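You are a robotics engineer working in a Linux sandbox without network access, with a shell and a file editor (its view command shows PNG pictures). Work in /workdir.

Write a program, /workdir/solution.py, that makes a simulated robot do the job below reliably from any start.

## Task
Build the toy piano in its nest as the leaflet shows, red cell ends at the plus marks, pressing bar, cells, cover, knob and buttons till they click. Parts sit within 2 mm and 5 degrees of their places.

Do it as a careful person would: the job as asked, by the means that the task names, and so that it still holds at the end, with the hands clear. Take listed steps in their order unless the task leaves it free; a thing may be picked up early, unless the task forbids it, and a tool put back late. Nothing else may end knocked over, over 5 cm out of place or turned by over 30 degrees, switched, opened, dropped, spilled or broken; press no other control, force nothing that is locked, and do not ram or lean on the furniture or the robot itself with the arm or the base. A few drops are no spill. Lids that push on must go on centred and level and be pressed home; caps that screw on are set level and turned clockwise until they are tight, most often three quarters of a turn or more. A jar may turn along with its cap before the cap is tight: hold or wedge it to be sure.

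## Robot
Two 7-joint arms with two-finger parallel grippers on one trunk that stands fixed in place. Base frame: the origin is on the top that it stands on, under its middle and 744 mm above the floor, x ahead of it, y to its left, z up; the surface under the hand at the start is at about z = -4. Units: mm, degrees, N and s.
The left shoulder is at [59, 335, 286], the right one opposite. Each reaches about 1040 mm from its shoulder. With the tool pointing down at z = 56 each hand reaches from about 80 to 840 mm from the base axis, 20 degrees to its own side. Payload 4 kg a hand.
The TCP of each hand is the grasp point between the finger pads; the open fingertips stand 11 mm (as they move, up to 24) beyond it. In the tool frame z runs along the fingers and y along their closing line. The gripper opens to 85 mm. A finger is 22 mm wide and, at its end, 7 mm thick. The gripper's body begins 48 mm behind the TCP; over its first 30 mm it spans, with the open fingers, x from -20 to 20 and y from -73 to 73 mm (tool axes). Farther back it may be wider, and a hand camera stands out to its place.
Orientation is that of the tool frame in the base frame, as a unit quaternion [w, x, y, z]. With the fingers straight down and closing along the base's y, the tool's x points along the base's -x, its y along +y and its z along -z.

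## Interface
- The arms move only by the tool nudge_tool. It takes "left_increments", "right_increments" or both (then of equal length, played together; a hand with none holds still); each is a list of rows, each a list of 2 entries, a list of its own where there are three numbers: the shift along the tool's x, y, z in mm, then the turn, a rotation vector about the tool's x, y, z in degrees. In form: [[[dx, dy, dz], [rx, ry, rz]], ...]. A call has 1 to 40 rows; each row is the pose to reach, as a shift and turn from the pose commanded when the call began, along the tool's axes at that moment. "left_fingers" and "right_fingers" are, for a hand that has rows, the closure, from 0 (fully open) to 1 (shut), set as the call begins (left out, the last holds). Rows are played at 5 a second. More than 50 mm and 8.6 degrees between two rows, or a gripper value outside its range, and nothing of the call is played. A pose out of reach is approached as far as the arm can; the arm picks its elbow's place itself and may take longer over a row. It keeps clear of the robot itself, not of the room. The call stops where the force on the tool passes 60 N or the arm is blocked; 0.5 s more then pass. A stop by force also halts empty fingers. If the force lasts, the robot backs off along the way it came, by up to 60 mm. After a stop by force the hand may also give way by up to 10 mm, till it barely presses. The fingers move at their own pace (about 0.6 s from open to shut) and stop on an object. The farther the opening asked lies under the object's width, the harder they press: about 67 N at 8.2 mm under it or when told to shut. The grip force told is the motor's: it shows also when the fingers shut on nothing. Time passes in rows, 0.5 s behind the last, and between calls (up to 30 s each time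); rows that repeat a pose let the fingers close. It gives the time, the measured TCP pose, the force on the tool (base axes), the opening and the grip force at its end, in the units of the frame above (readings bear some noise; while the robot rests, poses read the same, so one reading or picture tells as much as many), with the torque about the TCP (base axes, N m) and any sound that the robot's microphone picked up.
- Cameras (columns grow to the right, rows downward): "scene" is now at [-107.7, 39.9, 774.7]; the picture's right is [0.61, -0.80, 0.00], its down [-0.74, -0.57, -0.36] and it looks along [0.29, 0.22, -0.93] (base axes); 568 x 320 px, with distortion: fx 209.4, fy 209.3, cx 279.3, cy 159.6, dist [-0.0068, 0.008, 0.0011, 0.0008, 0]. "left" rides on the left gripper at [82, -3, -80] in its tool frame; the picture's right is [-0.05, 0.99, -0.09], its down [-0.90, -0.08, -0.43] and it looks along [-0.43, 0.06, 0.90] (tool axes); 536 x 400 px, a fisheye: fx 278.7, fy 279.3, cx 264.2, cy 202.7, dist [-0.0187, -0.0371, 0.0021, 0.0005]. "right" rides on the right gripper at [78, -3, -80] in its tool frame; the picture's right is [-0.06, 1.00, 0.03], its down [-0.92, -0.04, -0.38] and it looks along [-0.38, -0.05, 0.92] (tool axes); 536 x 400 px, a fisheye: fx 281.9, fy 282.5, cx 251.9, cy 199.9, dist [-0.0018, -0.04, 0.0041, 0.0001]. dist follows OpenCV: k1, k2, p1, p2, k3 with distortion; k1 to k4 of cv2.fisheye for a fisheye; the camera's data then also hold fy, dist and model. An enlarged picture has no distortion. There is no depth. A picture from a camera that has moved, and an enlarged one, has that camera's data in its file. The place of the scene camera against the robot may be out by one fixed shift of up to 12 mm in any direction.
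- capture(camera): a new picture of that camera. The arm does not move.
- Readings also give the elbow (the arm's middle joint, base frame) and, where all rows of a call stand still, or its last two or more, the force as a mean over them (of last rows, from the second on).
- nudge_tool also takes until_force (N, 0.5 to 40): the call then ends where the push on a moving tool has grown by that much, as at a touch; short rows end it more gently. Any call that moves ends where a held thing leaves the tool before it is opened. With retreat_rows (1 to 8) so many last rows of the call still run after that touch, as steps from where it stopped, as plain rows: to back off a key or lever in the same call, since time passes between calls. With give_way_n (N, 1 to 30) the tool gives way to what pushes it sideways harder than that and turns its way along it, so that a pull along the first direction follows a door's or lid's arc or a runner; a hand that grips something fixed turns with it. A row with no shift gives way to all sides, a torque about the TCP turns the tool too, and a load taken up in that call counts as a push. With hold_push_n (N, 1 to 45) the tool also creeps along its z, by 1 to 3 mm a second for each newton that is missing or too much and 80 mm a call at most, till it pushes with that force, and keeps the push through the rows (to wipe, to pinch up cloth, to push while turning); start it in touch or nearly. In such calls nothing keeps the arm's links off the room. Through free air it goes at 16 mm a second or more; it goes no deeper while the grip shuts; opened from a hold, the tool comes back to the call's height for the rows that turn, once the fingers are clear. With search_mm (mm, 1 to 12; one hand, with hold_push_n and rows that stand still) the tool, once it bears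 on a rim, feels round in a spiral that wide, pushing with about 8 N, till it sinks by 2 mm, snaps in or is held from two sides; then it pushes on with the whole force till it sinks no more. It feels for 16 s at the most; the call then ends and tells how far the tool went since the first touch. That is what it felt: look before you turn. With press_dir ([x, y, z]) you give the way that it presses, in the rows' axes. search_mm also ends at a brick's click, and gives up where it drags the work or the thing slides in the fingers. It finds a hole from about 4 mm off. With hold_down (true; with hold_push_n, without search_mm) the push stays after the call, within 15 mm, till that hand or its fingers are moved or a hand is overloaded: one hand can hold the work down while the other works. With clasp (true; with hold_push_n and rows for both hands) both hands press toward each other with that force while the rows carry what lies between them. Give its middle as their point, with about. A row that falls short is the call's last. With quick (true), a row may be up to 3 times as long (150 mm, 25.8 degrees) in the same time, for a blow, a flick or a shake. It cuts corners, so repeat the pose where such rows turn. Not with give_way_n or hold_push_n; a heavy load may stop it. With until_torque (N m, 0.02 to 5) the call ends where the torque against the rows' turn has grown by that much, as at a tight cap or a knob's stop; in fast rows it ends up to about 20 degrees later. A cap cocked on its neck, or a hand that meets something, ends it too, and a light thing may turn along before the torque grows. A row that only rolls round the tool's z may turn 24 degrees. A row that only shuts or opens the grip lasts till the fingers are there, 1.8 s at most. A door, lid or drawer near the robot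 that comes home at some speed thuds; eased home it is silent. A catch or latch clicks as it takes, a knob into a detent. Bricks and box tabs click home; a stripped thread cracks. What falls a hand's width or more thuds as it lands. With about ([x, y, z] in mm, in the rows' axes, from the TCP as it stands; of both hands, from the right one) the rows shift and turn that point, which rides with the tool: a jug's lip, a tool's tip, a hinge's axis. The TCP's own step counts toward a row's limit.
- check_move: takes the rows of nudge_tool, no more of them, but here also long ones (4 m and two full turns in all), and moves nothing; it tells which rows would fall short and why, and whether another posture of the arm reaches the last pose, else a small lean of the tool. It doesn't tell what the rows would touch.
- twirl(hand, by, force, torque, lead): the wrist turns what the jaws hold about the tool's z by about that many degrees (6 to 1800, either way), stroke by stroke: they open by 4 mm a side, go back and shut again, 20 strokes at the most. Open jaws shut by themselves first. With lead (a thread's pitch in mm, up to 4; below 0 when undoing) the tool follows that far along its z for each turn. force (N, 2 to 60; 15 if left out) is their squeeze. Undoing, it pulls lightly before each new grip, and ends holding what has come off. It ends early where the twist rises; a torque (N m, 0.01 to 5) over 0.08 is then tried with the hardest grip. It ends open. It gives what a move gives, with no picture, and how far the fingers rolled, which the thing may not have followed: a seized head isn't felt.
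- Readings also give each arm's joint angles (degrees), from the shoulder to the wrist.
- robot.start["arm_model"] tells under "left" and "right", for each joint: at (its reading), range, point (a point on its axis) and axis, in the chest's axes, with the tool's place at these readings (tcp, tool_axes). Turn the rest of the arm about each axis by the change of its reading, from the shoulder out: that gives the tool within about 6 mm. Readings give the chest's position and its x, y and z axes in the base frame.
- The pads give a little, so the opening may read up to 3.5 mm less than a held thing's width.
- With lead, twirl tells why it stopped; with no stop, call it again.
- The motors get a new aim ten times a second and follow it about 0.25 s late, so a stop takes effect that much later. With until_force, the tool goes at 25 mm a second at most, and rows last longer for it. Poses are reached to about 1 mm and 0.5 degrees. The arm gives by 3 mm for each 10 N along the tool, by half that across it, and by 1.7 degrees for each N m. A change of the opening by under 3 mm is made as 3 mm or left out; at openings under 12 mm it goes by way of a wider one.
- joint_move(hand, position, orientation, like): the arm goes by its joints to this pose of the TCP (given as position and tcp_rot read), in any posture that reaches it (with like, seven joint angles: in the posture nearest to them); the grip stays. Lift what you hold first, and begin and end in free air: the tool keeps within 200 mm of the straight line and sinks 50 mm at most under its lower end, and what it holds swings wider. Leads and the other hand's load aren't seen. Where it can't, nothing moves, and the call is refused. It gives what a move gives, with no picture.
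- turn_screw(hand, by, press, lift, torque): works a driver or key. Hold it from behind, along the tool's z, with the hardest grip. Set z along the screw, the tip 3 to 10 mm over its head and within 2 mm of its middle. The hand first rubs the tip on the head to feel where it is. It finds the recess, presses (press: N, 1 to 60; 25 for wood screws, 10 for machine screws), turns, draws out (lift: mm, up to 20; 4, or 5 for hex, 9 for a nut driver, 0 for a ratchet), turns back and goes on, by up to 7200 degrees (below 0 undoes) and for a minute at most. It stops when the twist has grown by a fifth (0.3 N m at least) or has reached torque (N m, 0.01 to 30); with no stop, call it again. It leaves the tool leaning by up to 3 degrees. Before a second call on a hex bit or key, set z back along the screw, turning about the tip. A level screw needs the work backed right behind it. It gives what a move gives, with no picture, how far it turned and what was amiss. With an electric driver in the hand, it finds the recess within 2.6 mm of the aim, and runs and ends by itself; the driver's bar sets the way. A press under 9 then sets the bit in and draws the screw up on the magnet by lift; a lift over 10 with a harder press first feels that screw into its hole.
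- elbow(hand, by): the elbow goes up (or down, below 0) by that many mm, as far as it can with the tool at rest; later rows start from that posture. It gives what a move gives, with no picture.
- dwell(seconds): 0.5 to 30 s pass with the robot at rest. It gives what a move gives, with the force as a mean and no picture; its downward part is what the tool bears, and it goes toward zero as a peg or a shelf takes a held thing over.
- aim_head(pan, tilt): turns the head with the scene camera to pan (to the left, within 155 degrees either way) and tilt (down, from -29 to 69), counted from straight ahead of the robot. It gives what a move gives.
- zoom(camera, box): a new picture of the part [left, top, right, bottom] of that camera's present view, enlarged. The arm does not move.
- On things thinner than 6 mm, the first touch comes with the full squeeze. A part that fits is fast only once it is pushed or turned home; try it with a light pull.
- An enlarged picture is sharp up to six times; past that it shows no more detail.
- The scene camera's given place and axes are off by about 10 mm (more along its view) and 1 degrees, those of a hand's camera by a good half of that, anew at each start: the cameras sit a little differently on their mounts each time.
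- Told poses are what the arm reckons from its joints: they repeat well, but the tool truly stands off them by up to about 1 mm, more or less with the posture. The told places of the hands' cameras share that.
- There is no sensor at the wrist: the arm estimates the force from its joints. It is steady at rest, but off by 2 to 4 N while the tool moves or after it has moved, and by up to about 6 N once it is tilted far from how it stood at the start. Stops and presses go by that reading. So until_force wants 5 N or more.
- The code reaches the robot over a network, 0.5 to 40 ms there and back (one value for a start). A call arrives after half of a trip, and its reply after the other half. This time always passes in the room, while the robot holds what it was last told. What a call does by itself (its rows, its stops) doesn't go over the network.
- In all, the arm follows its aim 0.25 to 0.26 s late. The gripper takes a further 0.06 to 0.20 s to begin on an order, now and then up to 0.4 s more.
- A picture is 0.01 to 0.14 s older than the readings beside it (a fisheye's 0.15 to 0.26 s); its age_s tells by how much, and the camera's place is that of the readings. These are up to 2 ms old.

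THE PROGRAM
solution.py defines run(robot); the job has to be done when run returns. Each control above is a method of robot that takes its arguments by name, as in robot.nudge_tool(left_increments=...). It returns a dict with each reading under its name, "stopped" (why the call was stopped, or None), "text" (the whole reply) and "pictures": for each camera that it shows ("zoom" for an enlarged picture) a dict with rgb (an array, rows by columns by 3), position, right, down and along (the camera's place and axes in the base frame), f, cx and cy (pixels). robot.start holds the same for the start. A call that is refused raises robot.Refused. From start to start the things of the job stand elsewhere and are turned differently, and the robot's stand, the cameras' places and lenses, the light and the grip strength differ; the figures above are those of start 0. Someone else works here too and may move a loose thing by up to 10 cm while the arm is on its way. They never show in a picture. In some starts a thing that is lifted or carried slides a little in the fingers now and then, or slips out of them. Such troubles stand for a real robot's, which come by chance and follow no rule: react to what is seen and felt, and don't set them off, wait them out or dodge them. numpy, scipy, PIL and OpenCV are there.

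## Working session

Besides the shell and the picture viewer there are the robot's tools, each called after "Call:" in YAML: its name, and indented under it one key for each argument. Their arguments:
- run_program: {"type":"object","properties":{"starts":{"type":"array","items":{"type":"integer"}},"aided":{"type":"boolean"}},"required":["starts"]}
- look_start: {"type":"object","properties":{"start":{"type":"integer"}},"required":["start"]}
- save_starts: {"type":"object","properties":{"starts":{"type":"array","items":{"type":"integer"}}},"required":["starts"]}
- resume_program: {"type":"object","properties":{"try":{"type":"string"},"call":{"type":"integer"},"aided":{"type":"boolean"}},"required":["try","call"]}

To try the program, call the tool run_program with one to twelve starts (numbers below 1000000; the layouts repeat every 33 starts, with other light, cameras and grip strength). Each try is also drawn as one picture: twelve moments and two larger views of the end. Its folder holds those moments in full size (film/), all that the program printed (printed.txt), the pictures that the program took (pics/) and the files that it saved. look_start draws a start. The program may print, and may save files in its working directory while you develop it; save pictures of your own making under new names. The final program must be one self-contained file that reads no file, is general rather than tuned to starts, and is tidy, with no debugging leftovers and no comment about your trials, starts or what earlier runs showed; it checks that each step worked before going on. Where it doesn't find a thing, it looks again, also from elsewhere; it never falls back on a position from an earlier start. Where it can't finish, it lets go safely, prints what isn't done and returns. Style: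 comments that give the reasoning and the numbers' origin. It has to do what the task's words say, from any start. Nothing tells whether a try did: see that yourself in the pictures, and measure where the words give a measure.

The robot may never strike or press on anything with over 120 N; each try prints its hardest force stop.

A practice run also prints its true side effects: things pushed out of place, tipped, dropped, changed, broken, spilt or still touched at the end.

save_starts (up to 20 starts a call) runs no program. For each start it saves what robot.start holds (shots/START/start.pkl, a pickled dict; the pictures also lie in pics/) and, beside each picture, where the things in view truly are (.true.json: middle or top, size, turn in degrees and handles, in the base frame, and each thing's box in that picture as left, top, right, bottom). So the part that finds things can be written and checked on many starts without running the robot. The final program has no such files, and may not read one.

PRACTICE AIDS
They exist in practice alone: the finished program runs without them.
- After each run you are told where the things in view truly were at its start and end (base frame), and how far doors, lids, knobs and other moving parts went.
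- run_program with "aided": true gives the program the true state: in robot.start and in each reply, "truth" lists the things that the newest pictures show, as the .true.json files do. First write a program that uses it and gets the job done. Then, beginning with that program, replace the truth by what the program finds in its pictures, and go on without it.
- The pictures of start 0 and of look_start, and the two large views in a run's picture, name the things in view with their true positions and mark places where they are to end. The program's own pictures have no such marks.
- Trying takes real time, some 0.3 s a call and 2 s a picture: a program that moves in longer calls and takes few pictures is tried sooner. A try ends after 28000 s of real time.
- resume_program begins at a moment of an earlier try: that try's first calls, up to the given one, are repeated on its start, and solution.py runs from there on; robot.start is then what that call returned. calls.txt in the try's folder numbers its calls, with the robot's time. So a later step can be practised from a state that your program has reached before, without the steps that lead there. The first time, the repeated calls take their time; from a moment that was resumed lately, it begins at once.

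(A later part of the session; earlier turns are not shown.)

View /workdir/v/a.png

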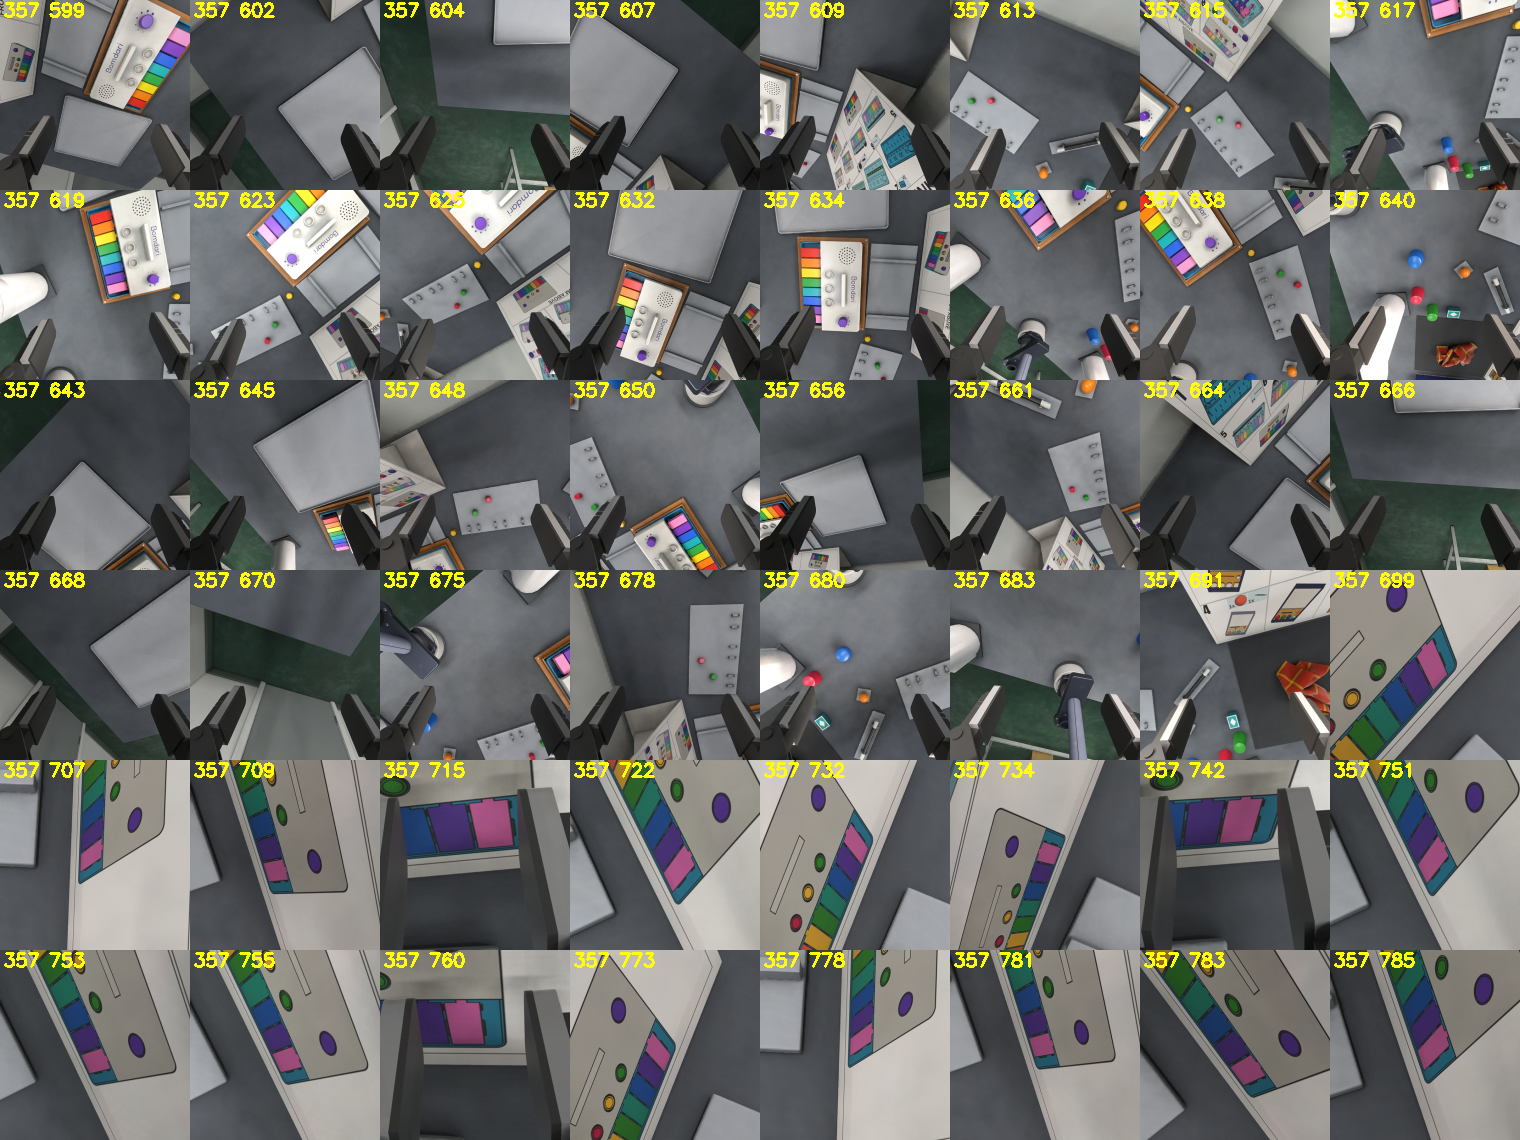

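```bash
cd /workdir; cat src/g_setup.py | sed -n 85,165p; cat src/h_kit.py | sed -n 60,157p
```

```text
    frame = room.leaflet @ turn(X * 60)
    point = apply(frame, on_panel(0, 0))
    places = [(arm, T) for arm in arms for T in arm.outlooks(point, 300)]
    for side in (0, 0.6, -0.6, 0):
        def cost(place):
            askew = np.linalg.norm(unit((place[1] @ place[0].mount)[:3, 3] - point) - unit(frame[:3, 2] + side * frame[:3, 0]))
            return 60 * askew + place[0].effort(place[1])

        arm, T = places.pop(int(np.argmin([cost(place) for place in places])))
        with suppress(Setback):
            arm.travel(T, WIDE)
            view = arm.look(around(point, 125))
            level = view.carried(inv(frame))
            # The row of keys is the one solid block of strong colour on the sheet's lower part.
            plan = Plan(level, 0, on_panel(0, -68), 130, 1)
            layers = [(plan.sources(np.clip(view.hsv[..., 1] / 0.15 - 2, 0, 1), 0.08), block.solids())]
            row = max((match_outline(plan, layers, Body(block, shift(on_panel(0, -68)), scale), 60, [0])[0]
                       for scale in 1 + span(0.14, 0.02)), key=lambda body: body.score)
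            # The lines between the keys also match where the sheet is off by a whole key.
            sheet = max((sheet_at(row.carried(shift(X * x)), level) for x in span(10, 10)), key=lambda body: body.score).carried(frame)
            if sheet.score > 0.7:
                sheet = rescaled(sheet, view, sheet.scale * (view.eye[2] - room.table) / (view.eye[2] - sheet.pose[2, 3]))
                spots = [(x, -68) for x in KEY_X] + [(x, -14) for x in SOCKET_X] + [(94, 27)]
                if view.sees(sheet.world([on_panel(*spot) for spot in spots])).all():
                    return sheet, [view.hue_at(sheet.world(around(on_panel(*spot), 1.2))) for spot in spots]
    raise Setback("the leaflet cannot be read")


def pads_at(hand, view):
    """The hand, by its pads, from a place good to 9 mm."""
    for reach, step, widths in ((9, 1.5, (2, 1)), (3, 0.5, (0.6, 0.3, 0.2))):
        hand = fit(hand, [view], (9, 9, 9, 0, 0, 0, 0), search=[span(reach, step)] * 3 + [0] * 4, widths=widths)
    return hand


def own_pads(arm):
    """Places of the TCP in the camera's frame, from the pads at four openings, as far as they agree."""
    places = []
    for opening in (70, 48, 59, 80):
        arm.grip(opening)
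        view = arm.look(around(arm.pose[:3, 3], opening / 2 + 25))
        told = view.blockers.pop()
        hand = max((pads_at(replace(told, pose=told.pose @ shift(Z * z)), view) for z in span(20, 10)),
                   key=lambda body: body.score - gap(body.pose, told.pose)[0] / 200)
        if hand.score > 0.78:
            places.append((inv(view.pose) @ hand.pose)[:3, 3])
    return [place for place in places if np.linalg.norm(place - np.median(places, axis=0)) < 1.5]


def calibrate(arm, base, doubt, count):
    """Looks at the base from count places and at the hand's own pads; gives the base and its marks' redness."""
    places = []
    for distance in (250, 300, 360, 430):
        if len(places) < 8:
            places += arm.outlooks(base.world((0, -10, 8)), distance)
    sights, been, redness, hue = [], [], 0, None
    while places and len(sights) < count and len(been) < count + 3:
        def novelty(T):
            gaps = [gap(T @ arm.mount, U @ arm.mount) for U in been]
            return min([min(d, 200) + min(angle, 110) for d, angle in gaps], default=0) - 3 * arm.effort(T)

        been.append(places.pop(int(np.argmax([novelty(T) for T in places]))))
        with suppress(Setback):
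            arm.travel(been[-1], WIDE)
            view = arm.look(around(base.world((0, -10, 8)), 150))
            seen = base_from_hand(view, base.pose)
            if seen.score > 0.62 and seen.count > 600:
                sights.append((view.pose @ inv(arm.correction), seen.carried(inv(view.pose))))
                redness += redness_of_marks(view, seen)
                hue = view.hue_at(seen.world([(x, -25, 0) for x in span(110, 5)]))
    if len(sights) < count - 1:
        raise Setback(f"the {arm.side} camera does not make out the base")
    arm.correction, _ = solve_mount(arm, base, doubt, sights, [])
    # Views from above tell only to some 20 mm how far back along the fingers the camera sits; the pads do better.
    pads = own_pads(arm)
    arm.correction, base = solve_mount(arm, base, doubt, sights, pads)
    if not any(np.linalg.norm(apply(arm.mount, p)) < 2 for p in pads):
        raise Setback(f"the {arm.side} camera does not find its pads where they should be")
    return replace(base, shape=base_shape(), hue=hue), redness


        return self.repeat == 180

    @property
    def laid(self):
        """Its shape on a flat surface; the strip's own is that in which it sags between the rails of its rack."""
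        return strip_shape() if self is STRIP else self.shape

    def misfit(self, body, seat, proud=0):
        """How far the body is off that seat, in mm or degrees, leaving out so much height and turns that do not show."""
        off, half = inv(seat.pose) @ body.pose, self.repeat / 2
        off[2, 3] -= np.clip(off[2, 3], 0, proud)
        spin = 0 if self.repeat == ROUND else abs((yaw_of(off) + half) % self.repeat - half)
        return max(np.linalg.norm(off[:3, 3]), tilt_of(off) - 1, spin - 1)


def along(*sections):
    """Pinches every 14 mm along a long part, from (height of the middle, line, width, reach)."""
    return [Pinch((x, 0, z), tuple(line), width, reach) for x in span(42, 14) for z, line, width, reach in sections]


def all_round(diameter, height, reach):
    return ([Pinch((0, 0, height / 2), tuple(turn(Z * yaw)[:3, 0]), diameter, reach) for yaw in range(0, 180, ROUND)]
            + [Pinch((0, 0, height / 2), tuple(Z), height, 0)])


# The board and the rubber strip are held by their edges, so gently, and deep, since the pads ride up
# over less than 2 mm; the board between two of the base's fins. A key's body has neighbours 2 mm
# away, but the stems are 20 mm apart. The plain bar is held off its middle, so that the camera sees
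# one of its ends. The rings around the speaker and the buttons are 6 mm high.
BOARD = Kind("contact board", board_shape(), 180, Grip(22, -2.3, 1.6).shifted(14, -14, 42, -42),
             along((0.8, Y, 22, 3), (0.8, Z, 1.6, -3)), 10.6, rest=13.6, squeeze=3.5, drop=7.5)
STRIP = Kind("dome strip", strip_shape(8), 180, [Grip(16, -2.3, 2.8, slack=3.5)],
             along((1.4, Y, 16, 3), (4.4, Z, 8.8, 2)), 9, rest=7, squeeze=3.5, drop=3.5, droop=45)
KEY = Kind("key", key_shape(), 360,
           [Grip(8.1, 5, 13.75, (0, -22), 90, slack=4), Grip(25.8, 4, 14, (0, -72), 90, 30, slack=5)],
           [Pinch((0, y, 7), tuple(line), *rest) for y, line, *rest in (
               (-22, X, 8.1, 2, 4), (-22, Z, 13.75, 3), (-55, X, 25.8, 2), (-55, Z, 14, -3), (-75, X, 25.8, 2))], 14, rest=2)
BAR = Kind("key bar", bar_shape(), 180, Grip(14, 1.5, 8).shifted(28, 56),
           along((4, Y, 14, 3), (4, Z, 8, 1)), 7.5, rest=13.6, clicks=True)
SPEAKER = Kind("speaker", speaker_shape(), ROUND, [Grip(39.6, 6, 12)], all_round(39.6, 12, 0), 6, squeeze=5, drop=3)
CELL = Kind("cell", cell_shape(), 360, Grip(14.3, -3.5, 3.5).shifted(0, 20, -20) + [Grip(50.4, -3.5, 3.5, (0, 0), 90, 20)],
            [Pinch((x, 0, 0), tuple(turn(X * roll)[:3, 1]), 14.3, 3.5) for x in span(24, 12) for roll in (0, 25, -25)]
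            + [Pinch((0, 0, 0), tuple(X), 50.4, 3)], 12.3, rest=12, clicks=True)
COVER = Kind("cover", cover_shape(), 360, Grip(8.6, 7.5, 24, (0, 9.3), slack=4).shifted(0, 25, -25),
             [Pinch((0, 9.3, 14), tuple(Y), 8.6, 5)], 8, rest=22.7, clicks=True)
BUTTON = Kind("button", cap_shape(8.95, 12.85, 6.8, 15.7), ROUND, [Grip(17.9, 7, 12.85)],
              all_round(17.9, 14, -0.5), 6, rest=4, clicks=True)
KNOB = Kind("knob", cap_shape(12.45, 13.4, 11.1, 15.2), ROUND, [Grip(24.9, 5, 13.4, slack=3.5)],
            all_round(24.9, 14, 0), 9, rest=4, clicks=True)


@dataclass(eq=False)
class Part:
    name: str
    kind: Kind
    seat: np.ndarray        # its pose on the base
    colour: str = None
    hue: float = None       # the middle of the hues in which it is sought
    body: Body = None       # where it was last known to be
    home: np.ndarray = None     # where it was first found
    located: bool = False   # whether it should still be there
    astray: bool = False    # whether it has fallen, and may lie on any face
    dropped: bool = False   # whether no hand has gone for it since it fell
    seated: bool = False
    detours: int = 0        # how often it has been set down on the way
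    presses: int = 0        # how often it has been pressed to make it lie level
    failures: list = field(default_factory=list)    # the manners of holding it that did not work out
    bumps: list = field(default_factory=list)       # where the fingers met something beside it

    @property
    def looks(self):
        """The same for parts that can stand in for each other."""
        return self.kind.name, self.colour

    def slip_cost(self, tilt):
        """Off a flat surface, only the corners of tilted pads get hold of the board's thin edges."""
        racked = not self.astray or self.home is not None and gap(self.body.pose, self.home)[0] < 8
        return 0 if self.kind is not BOARD or racked or tilt_of(self.body.pose) > 10 else 4 * max(0, 20 - abs(tilt))


def parts_list(hues, redness):
    """The parts in the leaflet's order, with the colours read from it and the cells turned to the plus marks."""
    def coloured(kind, seats, seen, names):
        _, order = linear_sum_assignment(wrap(np.subtract.outer(seen, [HUES[name] for name in names])) ** 2)
        return [Part(f"{names[i]} {kind.name}", kind, seat, names[i], HUES[names[i]]) for i, seat in zip(order, seats)]

    names = list(HUES)
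    return [Part(BOARD.name, BOARD, shift(0, -72, 2.05)),
            Part(STRIP.name, STRIP, shift(0, -72, 3.65)),
            *coloured(KEY, [shift(x, 0, 12.8) for x in KEY_X], hues[:8], names),
            Part(BAR.name, BAR, shift(0, 0, 25.6)),
            Part(SPEAKER.name, SPEAKER, shift(-96, 39, 0)),
            *[Part(f"cell {i + 1}", CELL, flat(x, 41, 10.9, 0 if redness[i] > 0 else 180)) for i, x in enumerate(CELL_X)],
            Part(COVER.name, COVER, shift(0, 19, 38.7)),
            *coloured(KNOB, [shift(94, 27, 38.7)], hues[11:], names),
            *coloured(BUTTON, [shift(x, -14, 38.7) for x in SOCKET_X], hues[8:11], names)]
```

```bash
cd /workdir; cat src/k_search.py; cat src/e_detect.py
```

```text
# ---------------------------------------------------------------------------
# Keeping track of what lies where on the table.
# ---------------------------------------------------------------------------
class Table:
    def __init__(self, arms, base, parts):
        self.arms, self.room, self.base, self.parts = arms, arms[0].room, base, parts
        # The bench ends about 620 mm to the left of the base and 370 before it; the wall is 420 behind it.
        grid = np.array(list(itertools.product(span(600, 40), span(360, 40) + 30, [-FLOOR_HEIGHT])))
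        points = apply(base.pose, grid)
        self.points = points[[self.room.clearance(np.append(p, 0)[None]) > -20 for p in points]]
        self.unseen = np.ones(len(self.points))
        self.sightings = {part.looks: [] for part in parts}     # the best first
        self.refuted = {part.looks: [] for part in parts}       # those that a closer look did not bear out
        self.key_hues = []
        # Where both arms reach, from x = 0 to 800 and y = -550 to 550 in cells of 2 mm: whether it looked bare.
        self.bare = np.zeros((400, 550), np.uint8)

    @cached_property
    def lookouts(self):
        """Poses high above the table, each with the points that its camera sees steeply, past the fingers."""
        found = []
        for arm, bearing, radius, spin, tilt in itertools.product(
                self.arms, range(-90, 91, 18), (260, 380, 500, 620), (0, 80, -80, 155, -155), (0, 20)):
            T = arm.charted([bearing, radius, self.room.table + 270, 0, 0, spin]) @ turn(Y * tilt)
            if arm.posture(T) and arm.clearance(T, WIDE) > 30:
                camera = T @ arm.mount
                q = apply(inv(camera), self.points)
                ray = unit(self.points - camera[:3, 3])
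                found.append((arm, T, (np.abs(q[:, :2]).max(1) < 0.68 * q[:, 2]) & (ray[:, 2] < -0.75)
                              & (ray @ T[:3, 0] > -0.6 * ray @ T[:3, 2])))
        return found

    def survey(self, weights):
        """Takes the picture that shows most of the weighted, unseen points for the least travel, if there is one."""
        wanted = weights * self.unseen
        arm, T, seen = max(self.lookouts, key=lambda c: c[2] @ wanted / (c[0].effort(c[1]) + 30 + 15 * c[0].parked))
        if seen @ wanted < 0.5:
            return False
        self.lookouts = [c for c in self.lookouts if c[1] is not T]
        with suppress(Setback):
            arm.travel(T, WIDE)
            view = arm.look(apply(arm.pose @ arm.mount, around(Z, 0.78)))
            self.unseen[seen] = 0
            self.note(view, view.on_level(view.centre - (0, 60), self.room.table), 300)
        return True

    def note(self, view, middle, reach):
        """Looks in the view for bare table, and for the parts that have not yet been seen clearly."""
        x, y = np.indices(self.bare.shape)
        uv = view.project(np.dstack([2 * x, 2 * y - 550, 0 * x + self.room.table]))[0]
        shown = view.shows(uv) & (sample(cv2.erode(np.uint8(view.open), np.ones((15, 15))), uv) > 0)
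        self.bare[shown] = sample(cv2.dilate(np.uint8(view.steps | (view.chroma() > 0.5)), np.ones((5, 5))), uv)[shown] == 0
        waiting = [part for part in self.parts if not part.seated]
        for looks, part in {part.looks: part for part in waiting[::-1]}.items():
            known = self.sightings[looks]
            if sum(body.score > 0.7 and self.could_be(part, body) for body in known) < sum(other.looks == looks for other in waiting):
                found = spot(view, part, self.room.table, self.base.scale, middle, reach)
                found = [body for body in found if self.loose(part, body)]
                self.key_hues += [body.hue for body in found if part.kind is KEY and body.score > 0.6]
                known += found
                known.sort(key=lambda body: -body.score)
                known[:] = [body for i, body in enumerate(known) if all(apart(body, other) > 11 for other in known[:i])]
        for part in waiting:
            self.tune(part)

    @property
    def hue_shift(self):
        """The hues of all keys are shifted alike, by up to half of the step from red to orange."""
        shifts = span(15, 1)
        misses = np.abs(wrap(np.subtract.outer(np.subtract.outer(self.key_hues, shifts), list(HUES.values())))).min(2)
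        return shifts[np.argmin(np.sum(np.minimum(misses, 12) ** 2, axis=0) + shifts ** 2 / 4)]

    def tune(self, part):
        """Sets the hues in which a key is sought; for one that may have fallen on the base, short of the base's."""
        if part.kind is KEY:
            part.hue = HUES[part.colour] + self.hue_shift
            step = wrap(self.base.hue - part.hue)
            if part.astray and 8 < abs(step) < 34:
                part.hue += step / 2 - np.copysign(17, step)

    def could_be(self, part, body):
        """Whether a key's hue is nearer to that part's than to any other key's."""
        return body.hue is None or part.colour == min(HUES, key=lambda name: abs(wrap(body.hue - self.hue_shift - HUES[name])))

    def look_about(self, arm, body):
        """A thing that was moved lies within 100 mm; all else may have changed as well."""
        self.unseen[:] = 1
        self.note(arm.look(around(body.middle, 110 + body.size / 2)), body.middle, 130)

    def loose(self, part, body):
        """Whether it is neither printed on a leaflet nor something that is known to be there.

        The ends of two built-in cells look like one more, and the bar makes a poor match for the strip.
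        """
        known = [Body(part.kind.shape, shift(self.base.world(other.seat[:3, 3])) @ turn(rotvec(self.base.pose)))
                 for other in self.parts if other.seated and other.looks == part.looks]
        known += [bar for bar in self.sightings[BAR.name, None][:1] if part.kind is STRIP and body.score < 0.33]
        return (self.room.clearance(np.append(body.middle, 0)[None]) > -12
                and not any(covers(other, body, 8) and abs(other.pose[:3, 0] @ body.pose[:3, 0]) > 0.97 for other in known))

    def forget(self, body):
        """Clears the place of a body that is about to be taken: look-alikes go with the thing itself."""
        corners = body.shape.corners()
        outline = body.world(corners * 1.1 + 5 * np.sign(corners - corners.mean(0)))[:, 1::-1] / 2 + (275, 0)
        cv2.fillConvexPoly(self.bare, cv2.convexHull(np.int32(outline)), 1)
        for known in self.sightings.values():
            known[:] = [other for other in known if not covers(body, other)]

    def credit(self, part, body):
        """A sighting's score; less where a closer look found nothing, where another part fits better, or far from a fall."""
        rivals = [other for looks, known in self.sightings.items() for other in known
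                  if looks[0] != part.kind.name and other.score > body.score]
        doubts = (sum(covers(other, body) for other in rivals) + 2 * (not self.could_be(part, body))
                  + sum(covers(other, body, 14) for other in self.refuted[part.looks]))
        return body.score * 0.6 ** doubts / (1 + part.astray * apart(body, part.body or self.base) / 400)

    def next_sighting(self, part):
        """The likeliest place of the part. If none is known, looks around its last place first, then everywhere."""
        known, credit = self.sightings[part.looks], partial(self.credit, part)
        for _ in range(3):
            for reach in (130, 300, np.inf):
                near = np.linalg.norm(self.points - (part.body or self.base).middle, axis=1) < reach
                while max(map(credit, known), default=0) < 0.33 and self.survey(near):
                    pass
            if known:
                return known.pop(int(np.argmax([credit(body) for body in known])))
            self.unseen[:] = 1
            part.astray = True
        raise Lost(f"the {part.name} is nowhere to be seen")

    def neighbours(self, body):
        return [other for known in self.sightings.values() for other in known
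                if other.score > 0.6 and 14 < apart(body, other) < 160]

    def free_spots(self, part, attitude):
        """Poses on bare table, with room for the fingers, for the part lying so; the handiest for both arms first."""
        shape = part.kind.laid
        corners = apply(attitude, shape.corners() * self.base.scale)
        lo, hi = corners.min(0), corners.max(0)
        resting = shift(-(lo[0] + hi[0]) / 2, -(lo[1] + hi[1]) / 2, -lo[2]) @ attitude
        if part.kind.long and part.home is not None:
            yield from (part.home @ turn(Z * yaw) @ resting for yaw in (0, 180))
        spots = [shift(x, y, self.room.table) for x in range(160, 660, 25) for y in range(-400, 401, 25)]
        spots.sort(key=lambda T: max(abs(np.linalg.norm((T[:3, 3] - arm.shoulder)[:2]) - 440) for arm in self.arms))
        margin = 20 if max(hi - lo) < 110 else 10
        patch = np.array(list(itertools.product(*(span((b - a) / 2 + margin, 2) for a, b in zip(lo[:2], hi)), [0])))
        # The cover's top is as plain as the table.
        taken = [self.base] + [body for known in self.sightings.values() for body in known if body.score > 0.5]
        for T, yaw in itertools.product(spots, range(0, 360, 30)):
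            x, y, z = apply(T @ turn(Z * yaw), patch).T
            pose = T @ turn(Z * yaw) @ resting
            if (self.bare[np.int32(x / 2), np.int32(y / 2 + 275)].all() and self.room.clearance(np.c_[x, y, z, 0 * z]) > 0
                    and not any(covers(body, Body(shape, pose)) for body in taken)):
                yield pose


def covers(body, other, margin=5):
    """Whether the other one's middle lies on the body, seen from above."""
    lo, hi = body.shape.corners()[[0, -1], :2]
    return bool(np.all(np.abs(body.local(other.middle)[:2] - (lo + hi) / 2) < (hi - lo) / 2 + margin))


# ---------------------------------------------------------------------------
# Finding things roughly: their silhouettes are tried on a picture laid out flat.
# ---------------------------------------------------------------------------
class Plan:
    """A view laid out on the level z, north up being +y, within reach of a middle."""

    def __init__(self, view, z, middle, reach, cell):
        self.view, self.z, self.cell = view, z, cell
        corners = view.on_level(np.array([(0, 0), (1, 0), (0, 1), (1, 1)]) * view.size, z)[:, :2]
        self.origin = np.maximum(corners.min(0), np.asarray(middle[:2]) - reach)
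        end = np.maximum(np.minimum(corners.max(0), np.asarray(middle[:2]) + reach), self.origin + 8 * cell)
        x, y = np.meshgrid(*(np.arange(a, b, cell) for a, b in zip(self.origin, end)))
        self.uv = view.project(np.dstack([x, y, np.full_like(x, z)]))[0]
        self.valid = view.shows(self.uv, 1)

    def lay(self, image):
        return sample(image, self.uv)

    def sources(self, likeness, soft):
        """The divergence of the likeness's gradient, clipped so that every clear edge counts alike.

        Its sum over a silhouette is the length of outline along which likeness falls outward.
        """
        image = cv2.GaussianBlur(self.lay(likeness.astype(np.float32)), (0, 0), 0.9)
        gy, gx = np.gradient(image)
        weight = self.valid / (np.hypot(gx, gy) + soft)
        return -(np.gradient(gx * weight, axis=1) + np.gradient(gy * weight, axis=0)).astype(np.float32)

    def rings(self, radius, count):
        """The middles and scores of the best circles of that radius, be they lighter or darker than the ground."""
        gy, gx = np.gradient(cv2.GaussianBlur(self.lay(self.view.darkness()), (0, 0), 0.7))
        # Squared, a slope and its opposite are the same complex number.
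        slopes = (gx + 1j * gy) ** 2 / (gx ** 2 + gy ** 2 + 0.02 ** 2) * self.valid
        steps = span(radius + 4, self.cell)
        offsets = steps + 1j * steps[:, None]
        ring = np.exp(-0.5 * ((np.abs(offsets) - radius) / 1.2) ** 2)
        ring = ring / ring.sum() * np.exp(2j * np.angle(offsets))
        scores = sum(cv2.filter2D(part(slopes).astype(np.float32), -1, part(ring)) for part in (np.real, np.imag))
        return [(self.origin + np.array(peak) * self.cell, score) for peak, score in peaks_of(scores, count, 20 / self.cell)]


def peaks_of(scores, count, apart):
    for _ in range(count):
        _, score, _, peak = cv2.minMaxLoc(scores)
        cv2.circle(scores, peak, int(apart), -1.0, -1)
        yield peak, score


def stencil(plan, body, solids, half):
    """The body's silhouette on the plan, in a square around the body's origin."""
    fine = np.zeros((4 * (2 * half + 1),) * 2, np.uint8)
    eye = plan.view.eye
    for corners in solids:
        p = body.world(corners)
        shadow = eye[:2] + (p - eye)[:, :2] * (plan.z - eye[2]) / (p[:, 2:] - eye[2])
        px = ((shadow - body.pose[:2, 3]) / plan.cell + half + 0.5) * 4 - 0.5
        cv2.fillConvexPoly(fine, cv2.convexHull(np.rint(px).astype(np.int32)), 255)
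    return cv2.resize(fine, None, fx=0.25, fy=0.25, interpolation=cv2.INTER_AREA).astype(np.float32) / 255


def match_outline(plan, layers, body, reach, yaws, count=1):
    """The best places within reach of the body's for its silhouette, each scored from 0 to 1.

    layers: for each of its colours, the sources of that colour and the solids that have it.
    """
    half = int((np.linalg.norm(body.shape.corners(), axis=1).max() * body.scale + 15) / plan.cell)
    wide = half + int(reach / plan.cell)
    at = np.rint((body.pose[:2, 3] - plan.origin) / plan.cell)
    cut = np.float32([[1, 0, wide - at[0]], [0, 1, wide - at[1]]])
    windows = [cv2.warpAffine(sources, cut, (2 * wide + 1,) * 2) for sources, _ in layers]
    found = []
    for yaw in yaws:
        spin = turn(Z * (yaw - yaw_of(body.pose))) @ shift(-body.pose[:3, 3])
        masks = [stencil(plan, body.carried(shift(body.pose[:3, 3]) @ spin), solids, half) for _, solids in layers]
        scores = (sum(cv2.matchTemplate(window, mask, cv2.TM_CCORR) for window, mask in zip(windows, masks))
                  / sum(np.hypot(*np.gradient(mask)).sum() for mask in masks))
        for peak, score in peaks_of(scores, min(count, 4), half / 4):
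            place = plan.origin + (at + peak - (wide - half)) * plan.cell
            found.append(replace(body.carried(shift(*place, body.pose[2, 3]) @ spin), score=score))
    # Matches that differ by less than a fifth of the length and half of the width are the same one.
    corners, kept = body.shape.corners(), []
    for new in sorted(found, key=lambda new: -new.score):
        if len(kept) < count and all(np.any(np.abs(old.local(new.world(corners)) - corners)
                                            > np.ptp(corners, axis=0) * (0.2, 0.5, 1)) for old in kept):
            kept.append(new)
    return kept
```

```bash
cd /workdir; grep -n "^HUES" -B3 -A3 src/*.py; grep -n "def hue_at" -A10 src/d_vision.py; grep -n "def likeness\|def like\|def tinted\|def hued" -A8 src/d_vision.py; sed -n 1,110p src/i_find.py
```

```text
src/h_kit.py-1-# ---------------------------------------------------------------------------
src/h_kit.py-2-# The parts: how each kind is held, and where each one belongs.
src/h_kit.py-3-# ---------------------------------------------------------------------------
src/h_kit.py:4:HUES = dict(red=3, orange=26, yellow=50, green=129, teal=179, blue=224, purple=268, pink=332)
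src/h_kit.py-5-ROUND = 15      # a round part counts as looking the same after every turn of so many degrees
src/h_kit.py-6-
src/h_kit.py-7-
99:    def hue_at(self, points):
100-        x, y = np.clip(np.rint(self.project(points)[0]), 0, self.size - 1).astype(int).T
101-        h, s, _ = self.hsv[y, x].T
102-        return float(np.angle(np.sum(s ** 2 * np.exp(1j * np.radians(h))), deg=True))
103-
104-    def project(self, points):
105-        q = apply(inv(self.pose), points)
106-        depth = np.maximum(q[..., 2], 1.0)
107-        return self.f * q[..., :2] / depth[..., None] + self.centre, depth
108-
109-    def shows(self, uv, border=3):
# ---------------------------------------------------------------------------
# Spotting the parts in a picture of the table.
# ---------------------------------------------------------------------------
def colouring(kind, hue):
    """The kind's colours (a hue, "dark", "grey" or "light"), each with the solids that have it."""
    solids = kind.shape.solids()
    if kind is CELL:
        red, black = Shape(), Shape()
        red.drum((7.9, 0, 0), 7.13, 16.1, axis=0)
        black.drum((-25.2, 0, 0), 7.13, 33.1, axis=0)
        return [(HUES["red"], red.solids()), ("dark", black.solids())]
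    if kind is SPEAKER:
        # Its glossy top shows anything from black to light grey.
        return [("grey", solids)]
    return [({BOARD: 152, STRIP: "dark", BAR: "dark", COVER: "light"}.get(kind, hue), solids)]


def outlines(view, kind, hue, table, scale, middle, reach):
    """Places within reach of the middle where that kind's silhouette fits the colours of the view."""
    level = table + kind.rest
    size = np.ptp(kind.shape.corners(), axis=0)
    if kind is SPEAKER:
        rings = Plan(view, level + size[2], middle, reach + size[0], 1).rings(size[0] / 2 * scale, 6)
        return [Body(kind.shape, shift(*place, level), scale, score ** 2) for place, score in rings]
    plan = Plan(view, level + 4, middle, reach + size.max() / 2, 2 if size.max() > 80 else 1.2)
    colours = colouring(kind, hue)
    extent = np.array(plan.valid.shape[::-1]) * plan.cell
    regions = [(plan.origin + extent / 2, extent.max() / 2, 8)]
    if not isinstance(colours[0][0], str):
        # Only around patches of its colour, unless one is so large (the base, the nest) that it may be joined to that.
        patches = (plan.lay(view.tint(colours[0][0])) > 0.5) & plan.valid
        _, _, stats, middles = cv2.connectedComponentsWithStats(patches.astype(np.uint8))
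        share = stats[1:, cv2.CC_STAT_AREA] * plan.cell ** 2 / (size[0] * size[1])
        regions = [(*regions[0][:2], 3)] * int(kind is KEY and any(share > 1.5)) + [
            (plan.origin + place * plan.cell, min(0.7 * size.max(), 75), 1) for place in middles[1:][(share > 0.15) & (share < 3)]]
    if not regions:
        return []
    layers = [(plan.sources(view.darkness() * (1 if colour == "dark" else -1), 0.06) if isinstance(colour, str)
               else plan.sources(view.tint(colour), 0.08), solids) for colour, solids in colours]
    # From one turn to the next, the far end moves by about 4 mm.
    yaws = [0] if kind.repeat == ROUND else np.arange(0, 180 if kind is COVER else kind.repeat, 500 / size.max())
    found = [body for place, leeway, count in regions
             for body in match_outline(plan, layers, Body(kind.shape, shift(*place, level), scale), leeway, yaws, count)]
    return found + [replace(body, pose=body.pose @ flat(0, 2, 0, 180)) for body in found if kind is COVER]


def purity(view, kind, hue, body):
    """From 0 to 1, how far the body's silhouette has the kind's colours and a band around it has not."""
    px = view.f / view.project(body.middle)[1]
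    result = 1.0
    for colour, solids in colouring(kind, hue):
        mask = view.silhouette([body.world(corners) for corners in solids])
        depth, distance = (cv2.distanceTransform(m, cv2.DIST_L2, 3) / px for m in (mask, 1 - mask))
        inside, band = (depth > 2) & view.open, (distance > 2.5) & (distance < 5) & view.open
        if inside.sum() < 8 or band.sum() < 8:
            return 0.0
        if colour == "grey":
            result *= np.mean(view.chroma()[inside] < 0.5)
        elif isinstance(colour, str):
            shade = view.darkness() * (1 if colour == "dark" else -1)
            coloured = view.chroma() > 0.5
            unlike = (shade < np.percentile(shade[inside], 30) - 0.1) | coloured
            # Rubber or a glossy cell may be of much the same grey as the table.
            result *= max(unlike[band].mean(), 0.6 * (colour == "dark")) * (1 - coloured[inside].mean())
        else:
            tint = view.tint(colour)
            result *= tint[inside].mean() * max(0.0, 1 - 2 * tint[band].mean())
    return float(result)


def hue_of(view, body, part):
    """The mean hue of those of a key's pixels that have about the part's. Overexposed, orange turns yellow."""
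    if part.kind is KEY:
        weights = view.silhouette([body.world(corners) for corners in body.shape.solids()]) * view.tint(part.hue)
        weights = weights * np.where(view.smooth.max(2) < 245, 1, 0.02)
        return part.hue + np.sum(weights * wrap(view.hsv[..., 0] - part.hue)) / (weights.sum() + 1)
    return None


def freedom(kind, across, up, angle):
    """Doubts for a fit, without the turn that a round part does not show."""
    return across, across, up, angle * (kind is not CELL), angle, angle * (kind.repeat != ROUND), 0


def best_fit(kind, body, views, doubt, others=(), **options):
    """Like fit; for the plain bar, slid to where its ends are; for the limp strip, with the bend that suits it best."""
    if kind is BAR:
        rough = fit(body, views, doubt, others, **options)
        # Its shadow makes it seem rolled by up to 9 degrees where it lies flat.
        roll = (roll_of(rough.pose) + 45) % 90 - 45
        if abs(roll) < 10:
            rough, doubt = turned(rough, turn(X * -roll)), np.multiply(doubt, (1, 1, 1, 0, 1, 1, 1))
        # Its sides match anywhere along it, so only its ends and holes count here.
        ends = [fit(Body(body.shape.crosswise(0.05), rough.pose @ shift(X * x), rough.scale), views,
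                    (0.7, 0.3, 0, 0, 0, 0, 0), others, widths=(0.5, 0.3, 0.2)) for x in span(10, 1)]
        best = max(ends, key=lambda end: (end.score - 0.4) * end.count - 0.5 * gap(end.pose, body.pose)[0])
        return fit(replace(rough, pose=best.pose), views, doubt, others, widths=(0.5, 0.3, 0.2))
    if kind is not STRIP:
        return fit(body, views, doubt, others, **options)

    @cache
    def bent(curl):
        return fit(replace(body, shape=strip_shape(curl)), views, doubt, others, **options)

    curl = max(range(-30, 31, 5), key=lambda curl: bent(curl).score)
    return max((bent(curl + more) for more in range(-2, 3)), key=lambda found: found.score)


def second_opinion(kind, body, start, spread, views, doubt, others=()):
    """A poor fit may have caught on the wrong edges; a wider search from the start replaces it if that is clearly better."""
```

```bash
cd /workdir; cat runs/*/printed.txt runs/*/dev.txt 2>/dev/null | grep -oE "(red|orange|yellow|green|teal|blue|purple|pink) (button|knob)" | sort | uniq -c; for f in runs/*/dev.txt; do grep -oE "(red|orange|yellow|green|teal|blue|purple|pink) (button|knob)" $f | awk '!s[$0]++' | tr '\n' ',' ; echo; done | sort | uniq -c
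```

```text
   1139 green button
     19 pink button
   1090 purple knob
   1312 red button
   1330 yellow button
     12 
      5 green button,red button,purple knob,yellow button,
     14 green button,red button,yellow button,purple knob,
      1 green button,yellow button,purple knob,pink button,
    126 green button,yellow button,red button,purple knob,
     36 purple knob,red button,yellow button,green button,
      3 red button,green button,purple knob,yellow button,
      9 red button,green button,yellow button,purple knob,
      3 red button,purple knob,green button,yellow button,
      1 red button,yellow button,green button,purple knob,
      1 yellow button,green button,red button,purple knob,
      6 yellow button,red button,green button,purple knob,
     14 yellow button,red button,purple knob,green button,
```

```bash
cd /workdir; grep -n "def tint" -A8 src/d_vision.py; sed -n 110,264p src/i_find.py; cat dev/hooks.py | head -70
```

```text
92:    def tint(self, hue):
93-        """From 0 to 1, how surely each pixel has that hue. The kit's colours lie at least 23 degrees apart."""
94-        return np.clip((20 - np.abs(wrap(self.hsv[..., 0] - hue))) / 6, 0, 1) * self.chroma()
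95-
96-    def darkness(self):
97-        return -np.log(self.hsv[..., 2] + 15)
98-
99-    def hue_at(self, points):
100-        x, y = np.clip(np.rint(self.project(points)[0]), 0, self.size - 1).astype(int).T
    """A poor fit may have caught on the wrong edges; a wider search from the start replaces it if that is clearly better."""
    if body.score > 0.85:
        return body
    other = best_fit(kind, shaken(start, views, spread), views, doubt, others, widths=(0.8, 0.5, 0.3, 0.2))
    return other if other.score > body.score + 0.04 else body


def pinned_down(kind, body, view):
    """The body fitted to one view, from a place good to 3 mm across the line of sight.

    Its height stays, and its scale takes up the error in that.
    """
    swing = 0 if kind.repeat == ROUND else min(np.degrees(6 / kind.size), 9)
    lean = min(600 / kind.size, 10)
    doubt, widths = (5, 5, 0, lean * (kind is not CELL), lean, swing, 0.03), (1.2, 0.8, 0.5, 0.3, 0.2)
    found = [fit(centred(body), [view], doubt, widths=widths,
                 search=(span(3, 1), span(3, 1), 0, 0, 0, np.unique(swing * span(1, 0.25)), 0))]
    if kind.long:
        slid = fit(replace(found[0], shape=body.shape.crosswise(0.85)), [view], (30, 0, 0, 0, 0, 0, 0.03), widths=(0.8, 0.5),
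                   search=(span(35, 0.5), 0, 0, 0, 0, 0, span(0.03, 0.005)))
        found = [fit(centred(rough), [view], doubt, widths=widths[1:])
                 for rough in (replace(slid, shape=body.shape), between_ends(body, view))]
    found = [replace(body, score=body.score * marks_found(kind, body, [view], (0.5, 0.5, 0, 0, 0, 0, 0))) for body in found]
    return max(found, key=lambda body: body.score)


def between_ends(body, view):
    """The long body with each end sought by itself: the shadow beside it can mislead by its whole width."""
    edges, half = visible_edges(body, view), body.shape.rows[:, 0].max()
    x = edges.points[:, 0] / half
    slopes = np.stack([view.project(body.world(edges.points + axis))[0] - edges.uv for axis in (X, Y)], axis=-1)
    grid = np.dstack(np.meshgrid(span(36, 0.75), span(21, 0.75)))
    ends = []
    for chosen in (x < -0.85, x > 0.85):
        end = replace(edges, uv=edges.uv[chosen], normal=edges.normal[chosen], mm_per_px=edges.mm_per_px[chosen])
        scores = closeness(end, slopes[chosen] @ grid.reshape(-1, 2).T, 0.8).sum(0).reshape(grid.shape[:2])
        ends.append([grid[row, column] for (column, row), _ in peaks_of(np.float32(scores), 25, 4)])
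    pairs = np.array([(a, b) for a, b in itertools.product(*ends)])
    moves = pairs.mean(1).T + x[:, None, None] * (pairs[:, 1] - pairs[:, 0]).T / 2
    scores = (1 + 3 * (np.abs(x) > 0.85)) @ closeness(edges, slopes @ moves, 0.8) * (np.ptp(pairs[..., 0], axis=1) < 0.08 * half)
    a, b = (body.world((side * half + dx, dy, 0)) for side, (dx, dy) in zip((-1, 1), pairs[np.argmax(scores)]))
    return replace(body, pose=flat(*(a + b) / 2, np.degrees(np.arctan2(*(b - a)[1::-1]))), scale=np.linalg.norm(b - a) / 2 / half)


def marks_found(kind, body, views, doubt, others=()):
    """Any long shadow has two straight sides; the ends, holes, pads and domes of both halves tell a long part."""
    result = 1.0
    if kind.long:
        marks = body.shape.crosswise(0.05)
        for half in (marks.only(marks.rows[:, 0] < 0), marks.only(marks.rows[:, 0] > 0)):
            shown = max(np.mean(view.sees(body.world(half.rows[:, :3]))) for view in views)
            found = fit(replace(body, shape=half), views, doubt, others, widths=(doubt[0], 0.4, 0.2))
            result *= shown * found.score + (1 - shown) * 0.55
    return result


def spot(view, part, table, scale, middle, reach, hints=()):
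    """The things in the view that look like that part; true ones score 0.4 or more."""
    found, kind = [], part.kind
    for rough in outlines(view, kind, part.hue, table + 12 * part.astray, scale, middle, reach) + list(hints):
        if rough.score > 0.25 and view.sees(rough.middle[None])[0]:
            body = pinned_down(kind, rough, view)
            if part.astray and body.score < 0.55:
                # A part that has fallen may lie on any face, so its colour and rough outline have to do.
                body = replace(rough, score=0.45 + 0.2 * body.score)
            likeness = min(rough.score / 0.65, 1) * purity(view, kind, part.hue, body)
            score = body.score * likeness ** (0.5 if kind.long or part.astray else 1)
            if score > 0.2:
                found.append(replace(body, score=score, scale=scale, hue=hue_of(view, body, part)))
    return found


def unrolled(bar, views, rise):
    """The bar with its broad face up, sought up to so far above and below where it is thought to be."""
    return fit(sighted(turned(bar, turn(X * -roll_of(bar.pose))), views[0]), views, (0, 1, 2, 0, 1, 0.5, 0), widths=(0.8, 0.5, 0.3),
               search=(0, span(3, 0.5), span(rise, 0.5), 0, span(1.5, 0.25), span(1, 0.25), 0))


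def racked_bar(rough, views, table):
    """The bar, from a view from above and a slanting one. Each of its ends is on its rail, or has come off it onto the table."""
    found, sight = [], rough.middle - views[0].eye
    for height, pitch in ((BAR.rest, 0), (8, 4), (8, -4), (0, 0)):
        origin = rough.pose[:3, 3] + sight * (table + height - rough.pose[2, 3]) / sight[2]
        body = unrolled(replace(rough, pose=flat(*origin, yaw_of(rough.pose)) @ turn(Y * pitch)), views, 4)
        found.append(best_fit(BAR, centred(body), views, freedom(BAR, 1, 1, 1), widths=(0.5, 0.3, 0.2)))
    return max(found, key=lambda body: body.score * marks_found(BAR, body, views, (0.5, 0.5, 0, 0, 0, 0, 0)))


def postures(kind):
    """The ways in which a fallen part may lie, each as a shape and a turn from standing upright."""
    # A cell looks the same all round, and the bar the same from below.
    rolls = {CELL: [0], COVER: [0], BAR: range(-60, 120, 30)}.get(kind, range(0, 360, 30))
    turns = [turn((Y if kind is KEY else X) * roll) for roll in rolls]
    if kind.repeat == ROUND:
        turns = [np.eye(4), DOWN] + [turn(Z * yaw) @ turn(X * tilt) for yaw in range(0, 360, 30) for tilt in (40, 90, 140)]
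    # The limp strip may also sag between two things or hang over one.
    bent = [(strip_shape(curl), turn(X * roll)) for curl in (-25, -12, 12, 25) for roll in (0, 180) if kind is STRIP]
    return [(kind.laid, attitude) for attitude in turns] + bent


def fallen(views, part, guess, piano):
    """The part, lying anyhow within some 40 mm of the guess, from views from several sides."""
    kind = part.kind
    level = guess.pose[2, 3] - kind.rest
    roughs = [(rough, view) for view in views
              for rough in outlines(view, kind, part.hue, level, guess.scale, guess.middle, 30) if apart(rough, guess) < 70]
    roughs.sort(key=lambda pair: -pair[0].score * (0.1 + purity(pair[1], kind, part.hue, pair[0])))
    # One dark gap can take all of the first places, so the best match that runs another way (by 8 degrees) counts as well.
    roughs = [(rough, view) for i, (rough, view) in enumerate(roughs)
              if i < 4 or all(abs(rough.pose[:3, 0] @ other.pose[:3, 0]) < 0.99 for other, _ in roughs[:i])]
    swing = min(1000 / kind.size, 15)
    spread = np.array([4 + 10 * kind.long, 4, 10, 10, 15 if kind is KEY else swing, swing / 2])

    def sought(body, view, heading, share):
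        """The least sure direction is the line of sight."""
        axes = shift(body.middle) @ toward(view.eye - body.middle) @ turn(Z * heading)
        return shaken(replace(body, pivot=inv(body.pose) @ axes), views, spread * share)

    def refined(bodies, refit):
        return [refit(centred(body), views, freedom(kind, 2, 2, 8), [piano]) for body in bodies]

    def on_top(body):
        """A dark gap between two things matches best where the part would be sunk in the table."""
        lowest = body.world(np.vstack(body.shape.solids()))[:, 2].min() - (piano.pose[2, 3] - FLOOR_HEIGHT)
        return np.interp(lowest, (-12, -4), (0.4, 1))

    def merit(body):
        """A wrong face may match as well as the right one, but with fewer edges."""
        colour = np.mean([purity(view, kind, part.hue, body) for view in views])
        return (body.score * on_top(body) - 0.45) * np.sqrt(body.count) * min(colour + 0.05, 0.4)

    found = [sought(turned(replace(rough, shape=shape), attitude), view, yaw_of(rough.pose), 1)
             for (rough, view), (shape, attitude) in itertools.product(roughs[:7] + [(guess, views[0])], postures(kind))]
    found.sort(key=lambda body: -body.score)
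    found = sorted(refined([guess] + found[:35], fit), key=merit, reverse=True)[:6]
    # A pose that suits one view may still be off along that view's line of sight.
    found += refined([sought(body, view, yaw_of(body.pose), 0.5) for body in found[:3] for view in views], fit)
    found = refined(sorted(found, key=merit, reverse=True)[:8], partial(best_fit, kind))
    if kind is BAR:
        # In a groove, the shadows beside it match it better rolled than lying flat; its ends and holes tell otherwise.
        ends = [unrolled(replace(body, shape=kind.shape.crosswise(0.05)), views, 8) for body in found[:4]]
        found += refined([replace(body, shape=kind.shape) for body in ends], partial(best_fit, kind))
    body, marks = max(((body, marks_found(kind, body, views, (1.5, 1.5, 3, 5, 3, 1, 0), [piano])) for body in found),
                      key=lambda pair: merit(pair[0]) * pair[1])
    if kind is CELL:
        body.pose = body.pose @ turn(X * -roll_of(body.pose))
    if kind is BAR and body.pose[:3, 2] @ guess.pose[:3, 2] < -0.5:
        body = turned(body, DOWN)
    colour = max(purity(view, kind, part.hue, body) for view in views)
    # A pose that is mostly hidden has few edges to miss.
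    shown = body.count / sum(len(visible_edges(body, view).index) + 1 for view in views)
    score = body.score * marks * on_top(body) * min(colour / 0.3, 1) * min(shown / 0.5, 1)
    return replace(body, score=score, hue=hue_of(views[0], body, part))



# ======== dev hooks ========
import pickle as _pk, time as _tm, traceback as _tb, sys as _sys
np.set_printoptions(suppress=True,linewidth=200,precision=2)
LOG=[]; _memo={}; _keep=[]; _OUT=open('dev.txt','w'); RIG=[None]; NV=[0]
def D(*a):
    _print('%6.1f'%(RIG[0].readings['time'] if RIG[0] else 0),*a,file=_OUT,flush=True)
def _conv(o):
    if isinstance(o,(Shape,View)):
        if o.__dict__.get('_rec',(0,))[0]!=id(o):
            d={k:v for k,v in o.__dict__.items() if k!='_rec'}
            if isinstance(o,View):
                d={k:v for k,v in d.items() if k in('rgb','f','centre','size','pose','blockers','n','who','time')}; d['rgb']=cv2.imencode('.png',o.rgb)[1].tobytes()
            o._rec=(id(o),{'__c':type(o).__name__,**_conv(d)})
        return o._rec[1]
    if isinstance(o,Body): return {'__c':'Body',**_conv(o.__dict__)}
    if isinstance(o,dict): return {k:_conv(v) for k,v in o.items()}
    if isinstance(o,(list,tuple)): return [_conv(v) for v in o]
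    if isinstance(o,np.ndarray): return o.copy()
    return o
Shape.__getstate__=lambda s:{k:v for k,v in s.__dict__.items() if k!='_rec'}
def _who(n=2):
    f=_sys._getframe(n); out=[]
    while f and len(out)<3:
        if not f.f_code.co_name.startswith(('<','_')): out.append(f.f_code.co_name)
        f=f.f_back
    return '<'.join(out)
_look=Arm.look
def _look2(self,*a,**k):
    v=_look(self,*a,**k); v.n=NV[0]; NV[0]+=1; v.who=self.side+' '+_who(); v.time=self.rig.readings['time']; LOG.append(('view',_conv(v),self.rig.readings.get('truth'))); D(' view',v.n,v.who); return v
Arm.look=_look2
_fit=fit
def fit(body,views,doubt,others=(),search=None,**k):
    r=_fit(body,views,doubt,others,search,**k); E=inv(body.pose)@r.pose
    if _who().startswith(('pinned_down','marks_found')) or 'fallen' in _who() or 'refined' in _who() or (_who().startswith('best_fit') and len(body.shape.rows)==len(STRIP.shape.rows)): return r
    LOG.append(('fit',_conv(dict(body=body,views=views,doubt=doubt,others=list(others),search=search,**k)),_conv(r),_who()))
    D('  fit#%d'%(len(LOG)-1),_who(),[getattr(v,'n',-1) for v in views],'sc %.2f n %d'%(r.score,r.count),'d',E[:3,3],rotvec(E),'s %.3f'%r.scale); return r
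_bf=best_fit
def best_fit(kind,body,views,doubt,others=(),**k):
    r=_bf(kind,body,views,doubt,others,**k); E=inv(body.pose)@r.pose
    if kind is STRIP:
        LOG.append(('fit',_conv(dict(body=replace(body,shape=r.shape),views=views,doubt=doubt,others=list(others),**k)),_conv(r),_who()))
        D('  fit#%d'%(len(LOG)-1),_who(),[getattr(v,'n',-1) for v in views],'sc %.2f n %d'%(r.score,r.count),'d',E[:3,3],rotvec(E),'curl',[c for c in range(-60,30) if strip_shape(c) is r.shape])
    return r
_spot=spot
def spot(view,part,*a,**k):
    r=_spot(view,part,*a,**k)
    if r: D('  spot',view.n,part.name,' '.join('%.2f%s'%(b.score,b.middle[:2].round().astype(int)) for b in r))
    return r
_call=Rig.call
def _call2(self,name,**a):
    RIG[0]=self
    try: r=_call(self,name,**a)
    except Setback as e: D('REFUSED',e); raise
    self.n=getattr(self,'n',0)+1
    if name in('nudge_tool','joint_move','elbow'):
        h=a.get('hand') or ('left' if 'left_increments' in a else 'right')
        extra={k:v for k,v in r.items() if 'joints allow' not in k and 'stops so far' not in k and not k.startswith(('left_','right_','chest','head')) and k not in('text','time','pictures','truth','stopped')}
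        D('   c%d'%self.n,name[:5],h[0],_who(3),len(a.get(h+'_increments',[])),{k:np.round(np.float64(v),2).tolist() for k,v in a.items() if not k.endswith(('increments','fingers')) and name=='nudge_tool'} or '','p',r[h+'_position'],'F',r[h+'_ft_force'],'o',r[h+'_opening'],r[h+'_grip_force'],'q',np.round(r[h+'_joint angles']).astype(int).tolist(),('STOP '+str(r['stopped'])) if r['stopped'] else '',extra or '')
    return r
Rig.call=_call2
_print=print
def print(*a,**k):
    if 'DROPS' not in globals(): _print(*a,**k)
    if not k: D('SETBACK' if 'is built' not in str(a[0]) else 'DONE',*a)
def _wrap(cls,name,before=None,after=None):
    f=getattr(cls,name)
    def _w(*a,**k):
        if before: before(*a)
        r=f(*a,**k)
```

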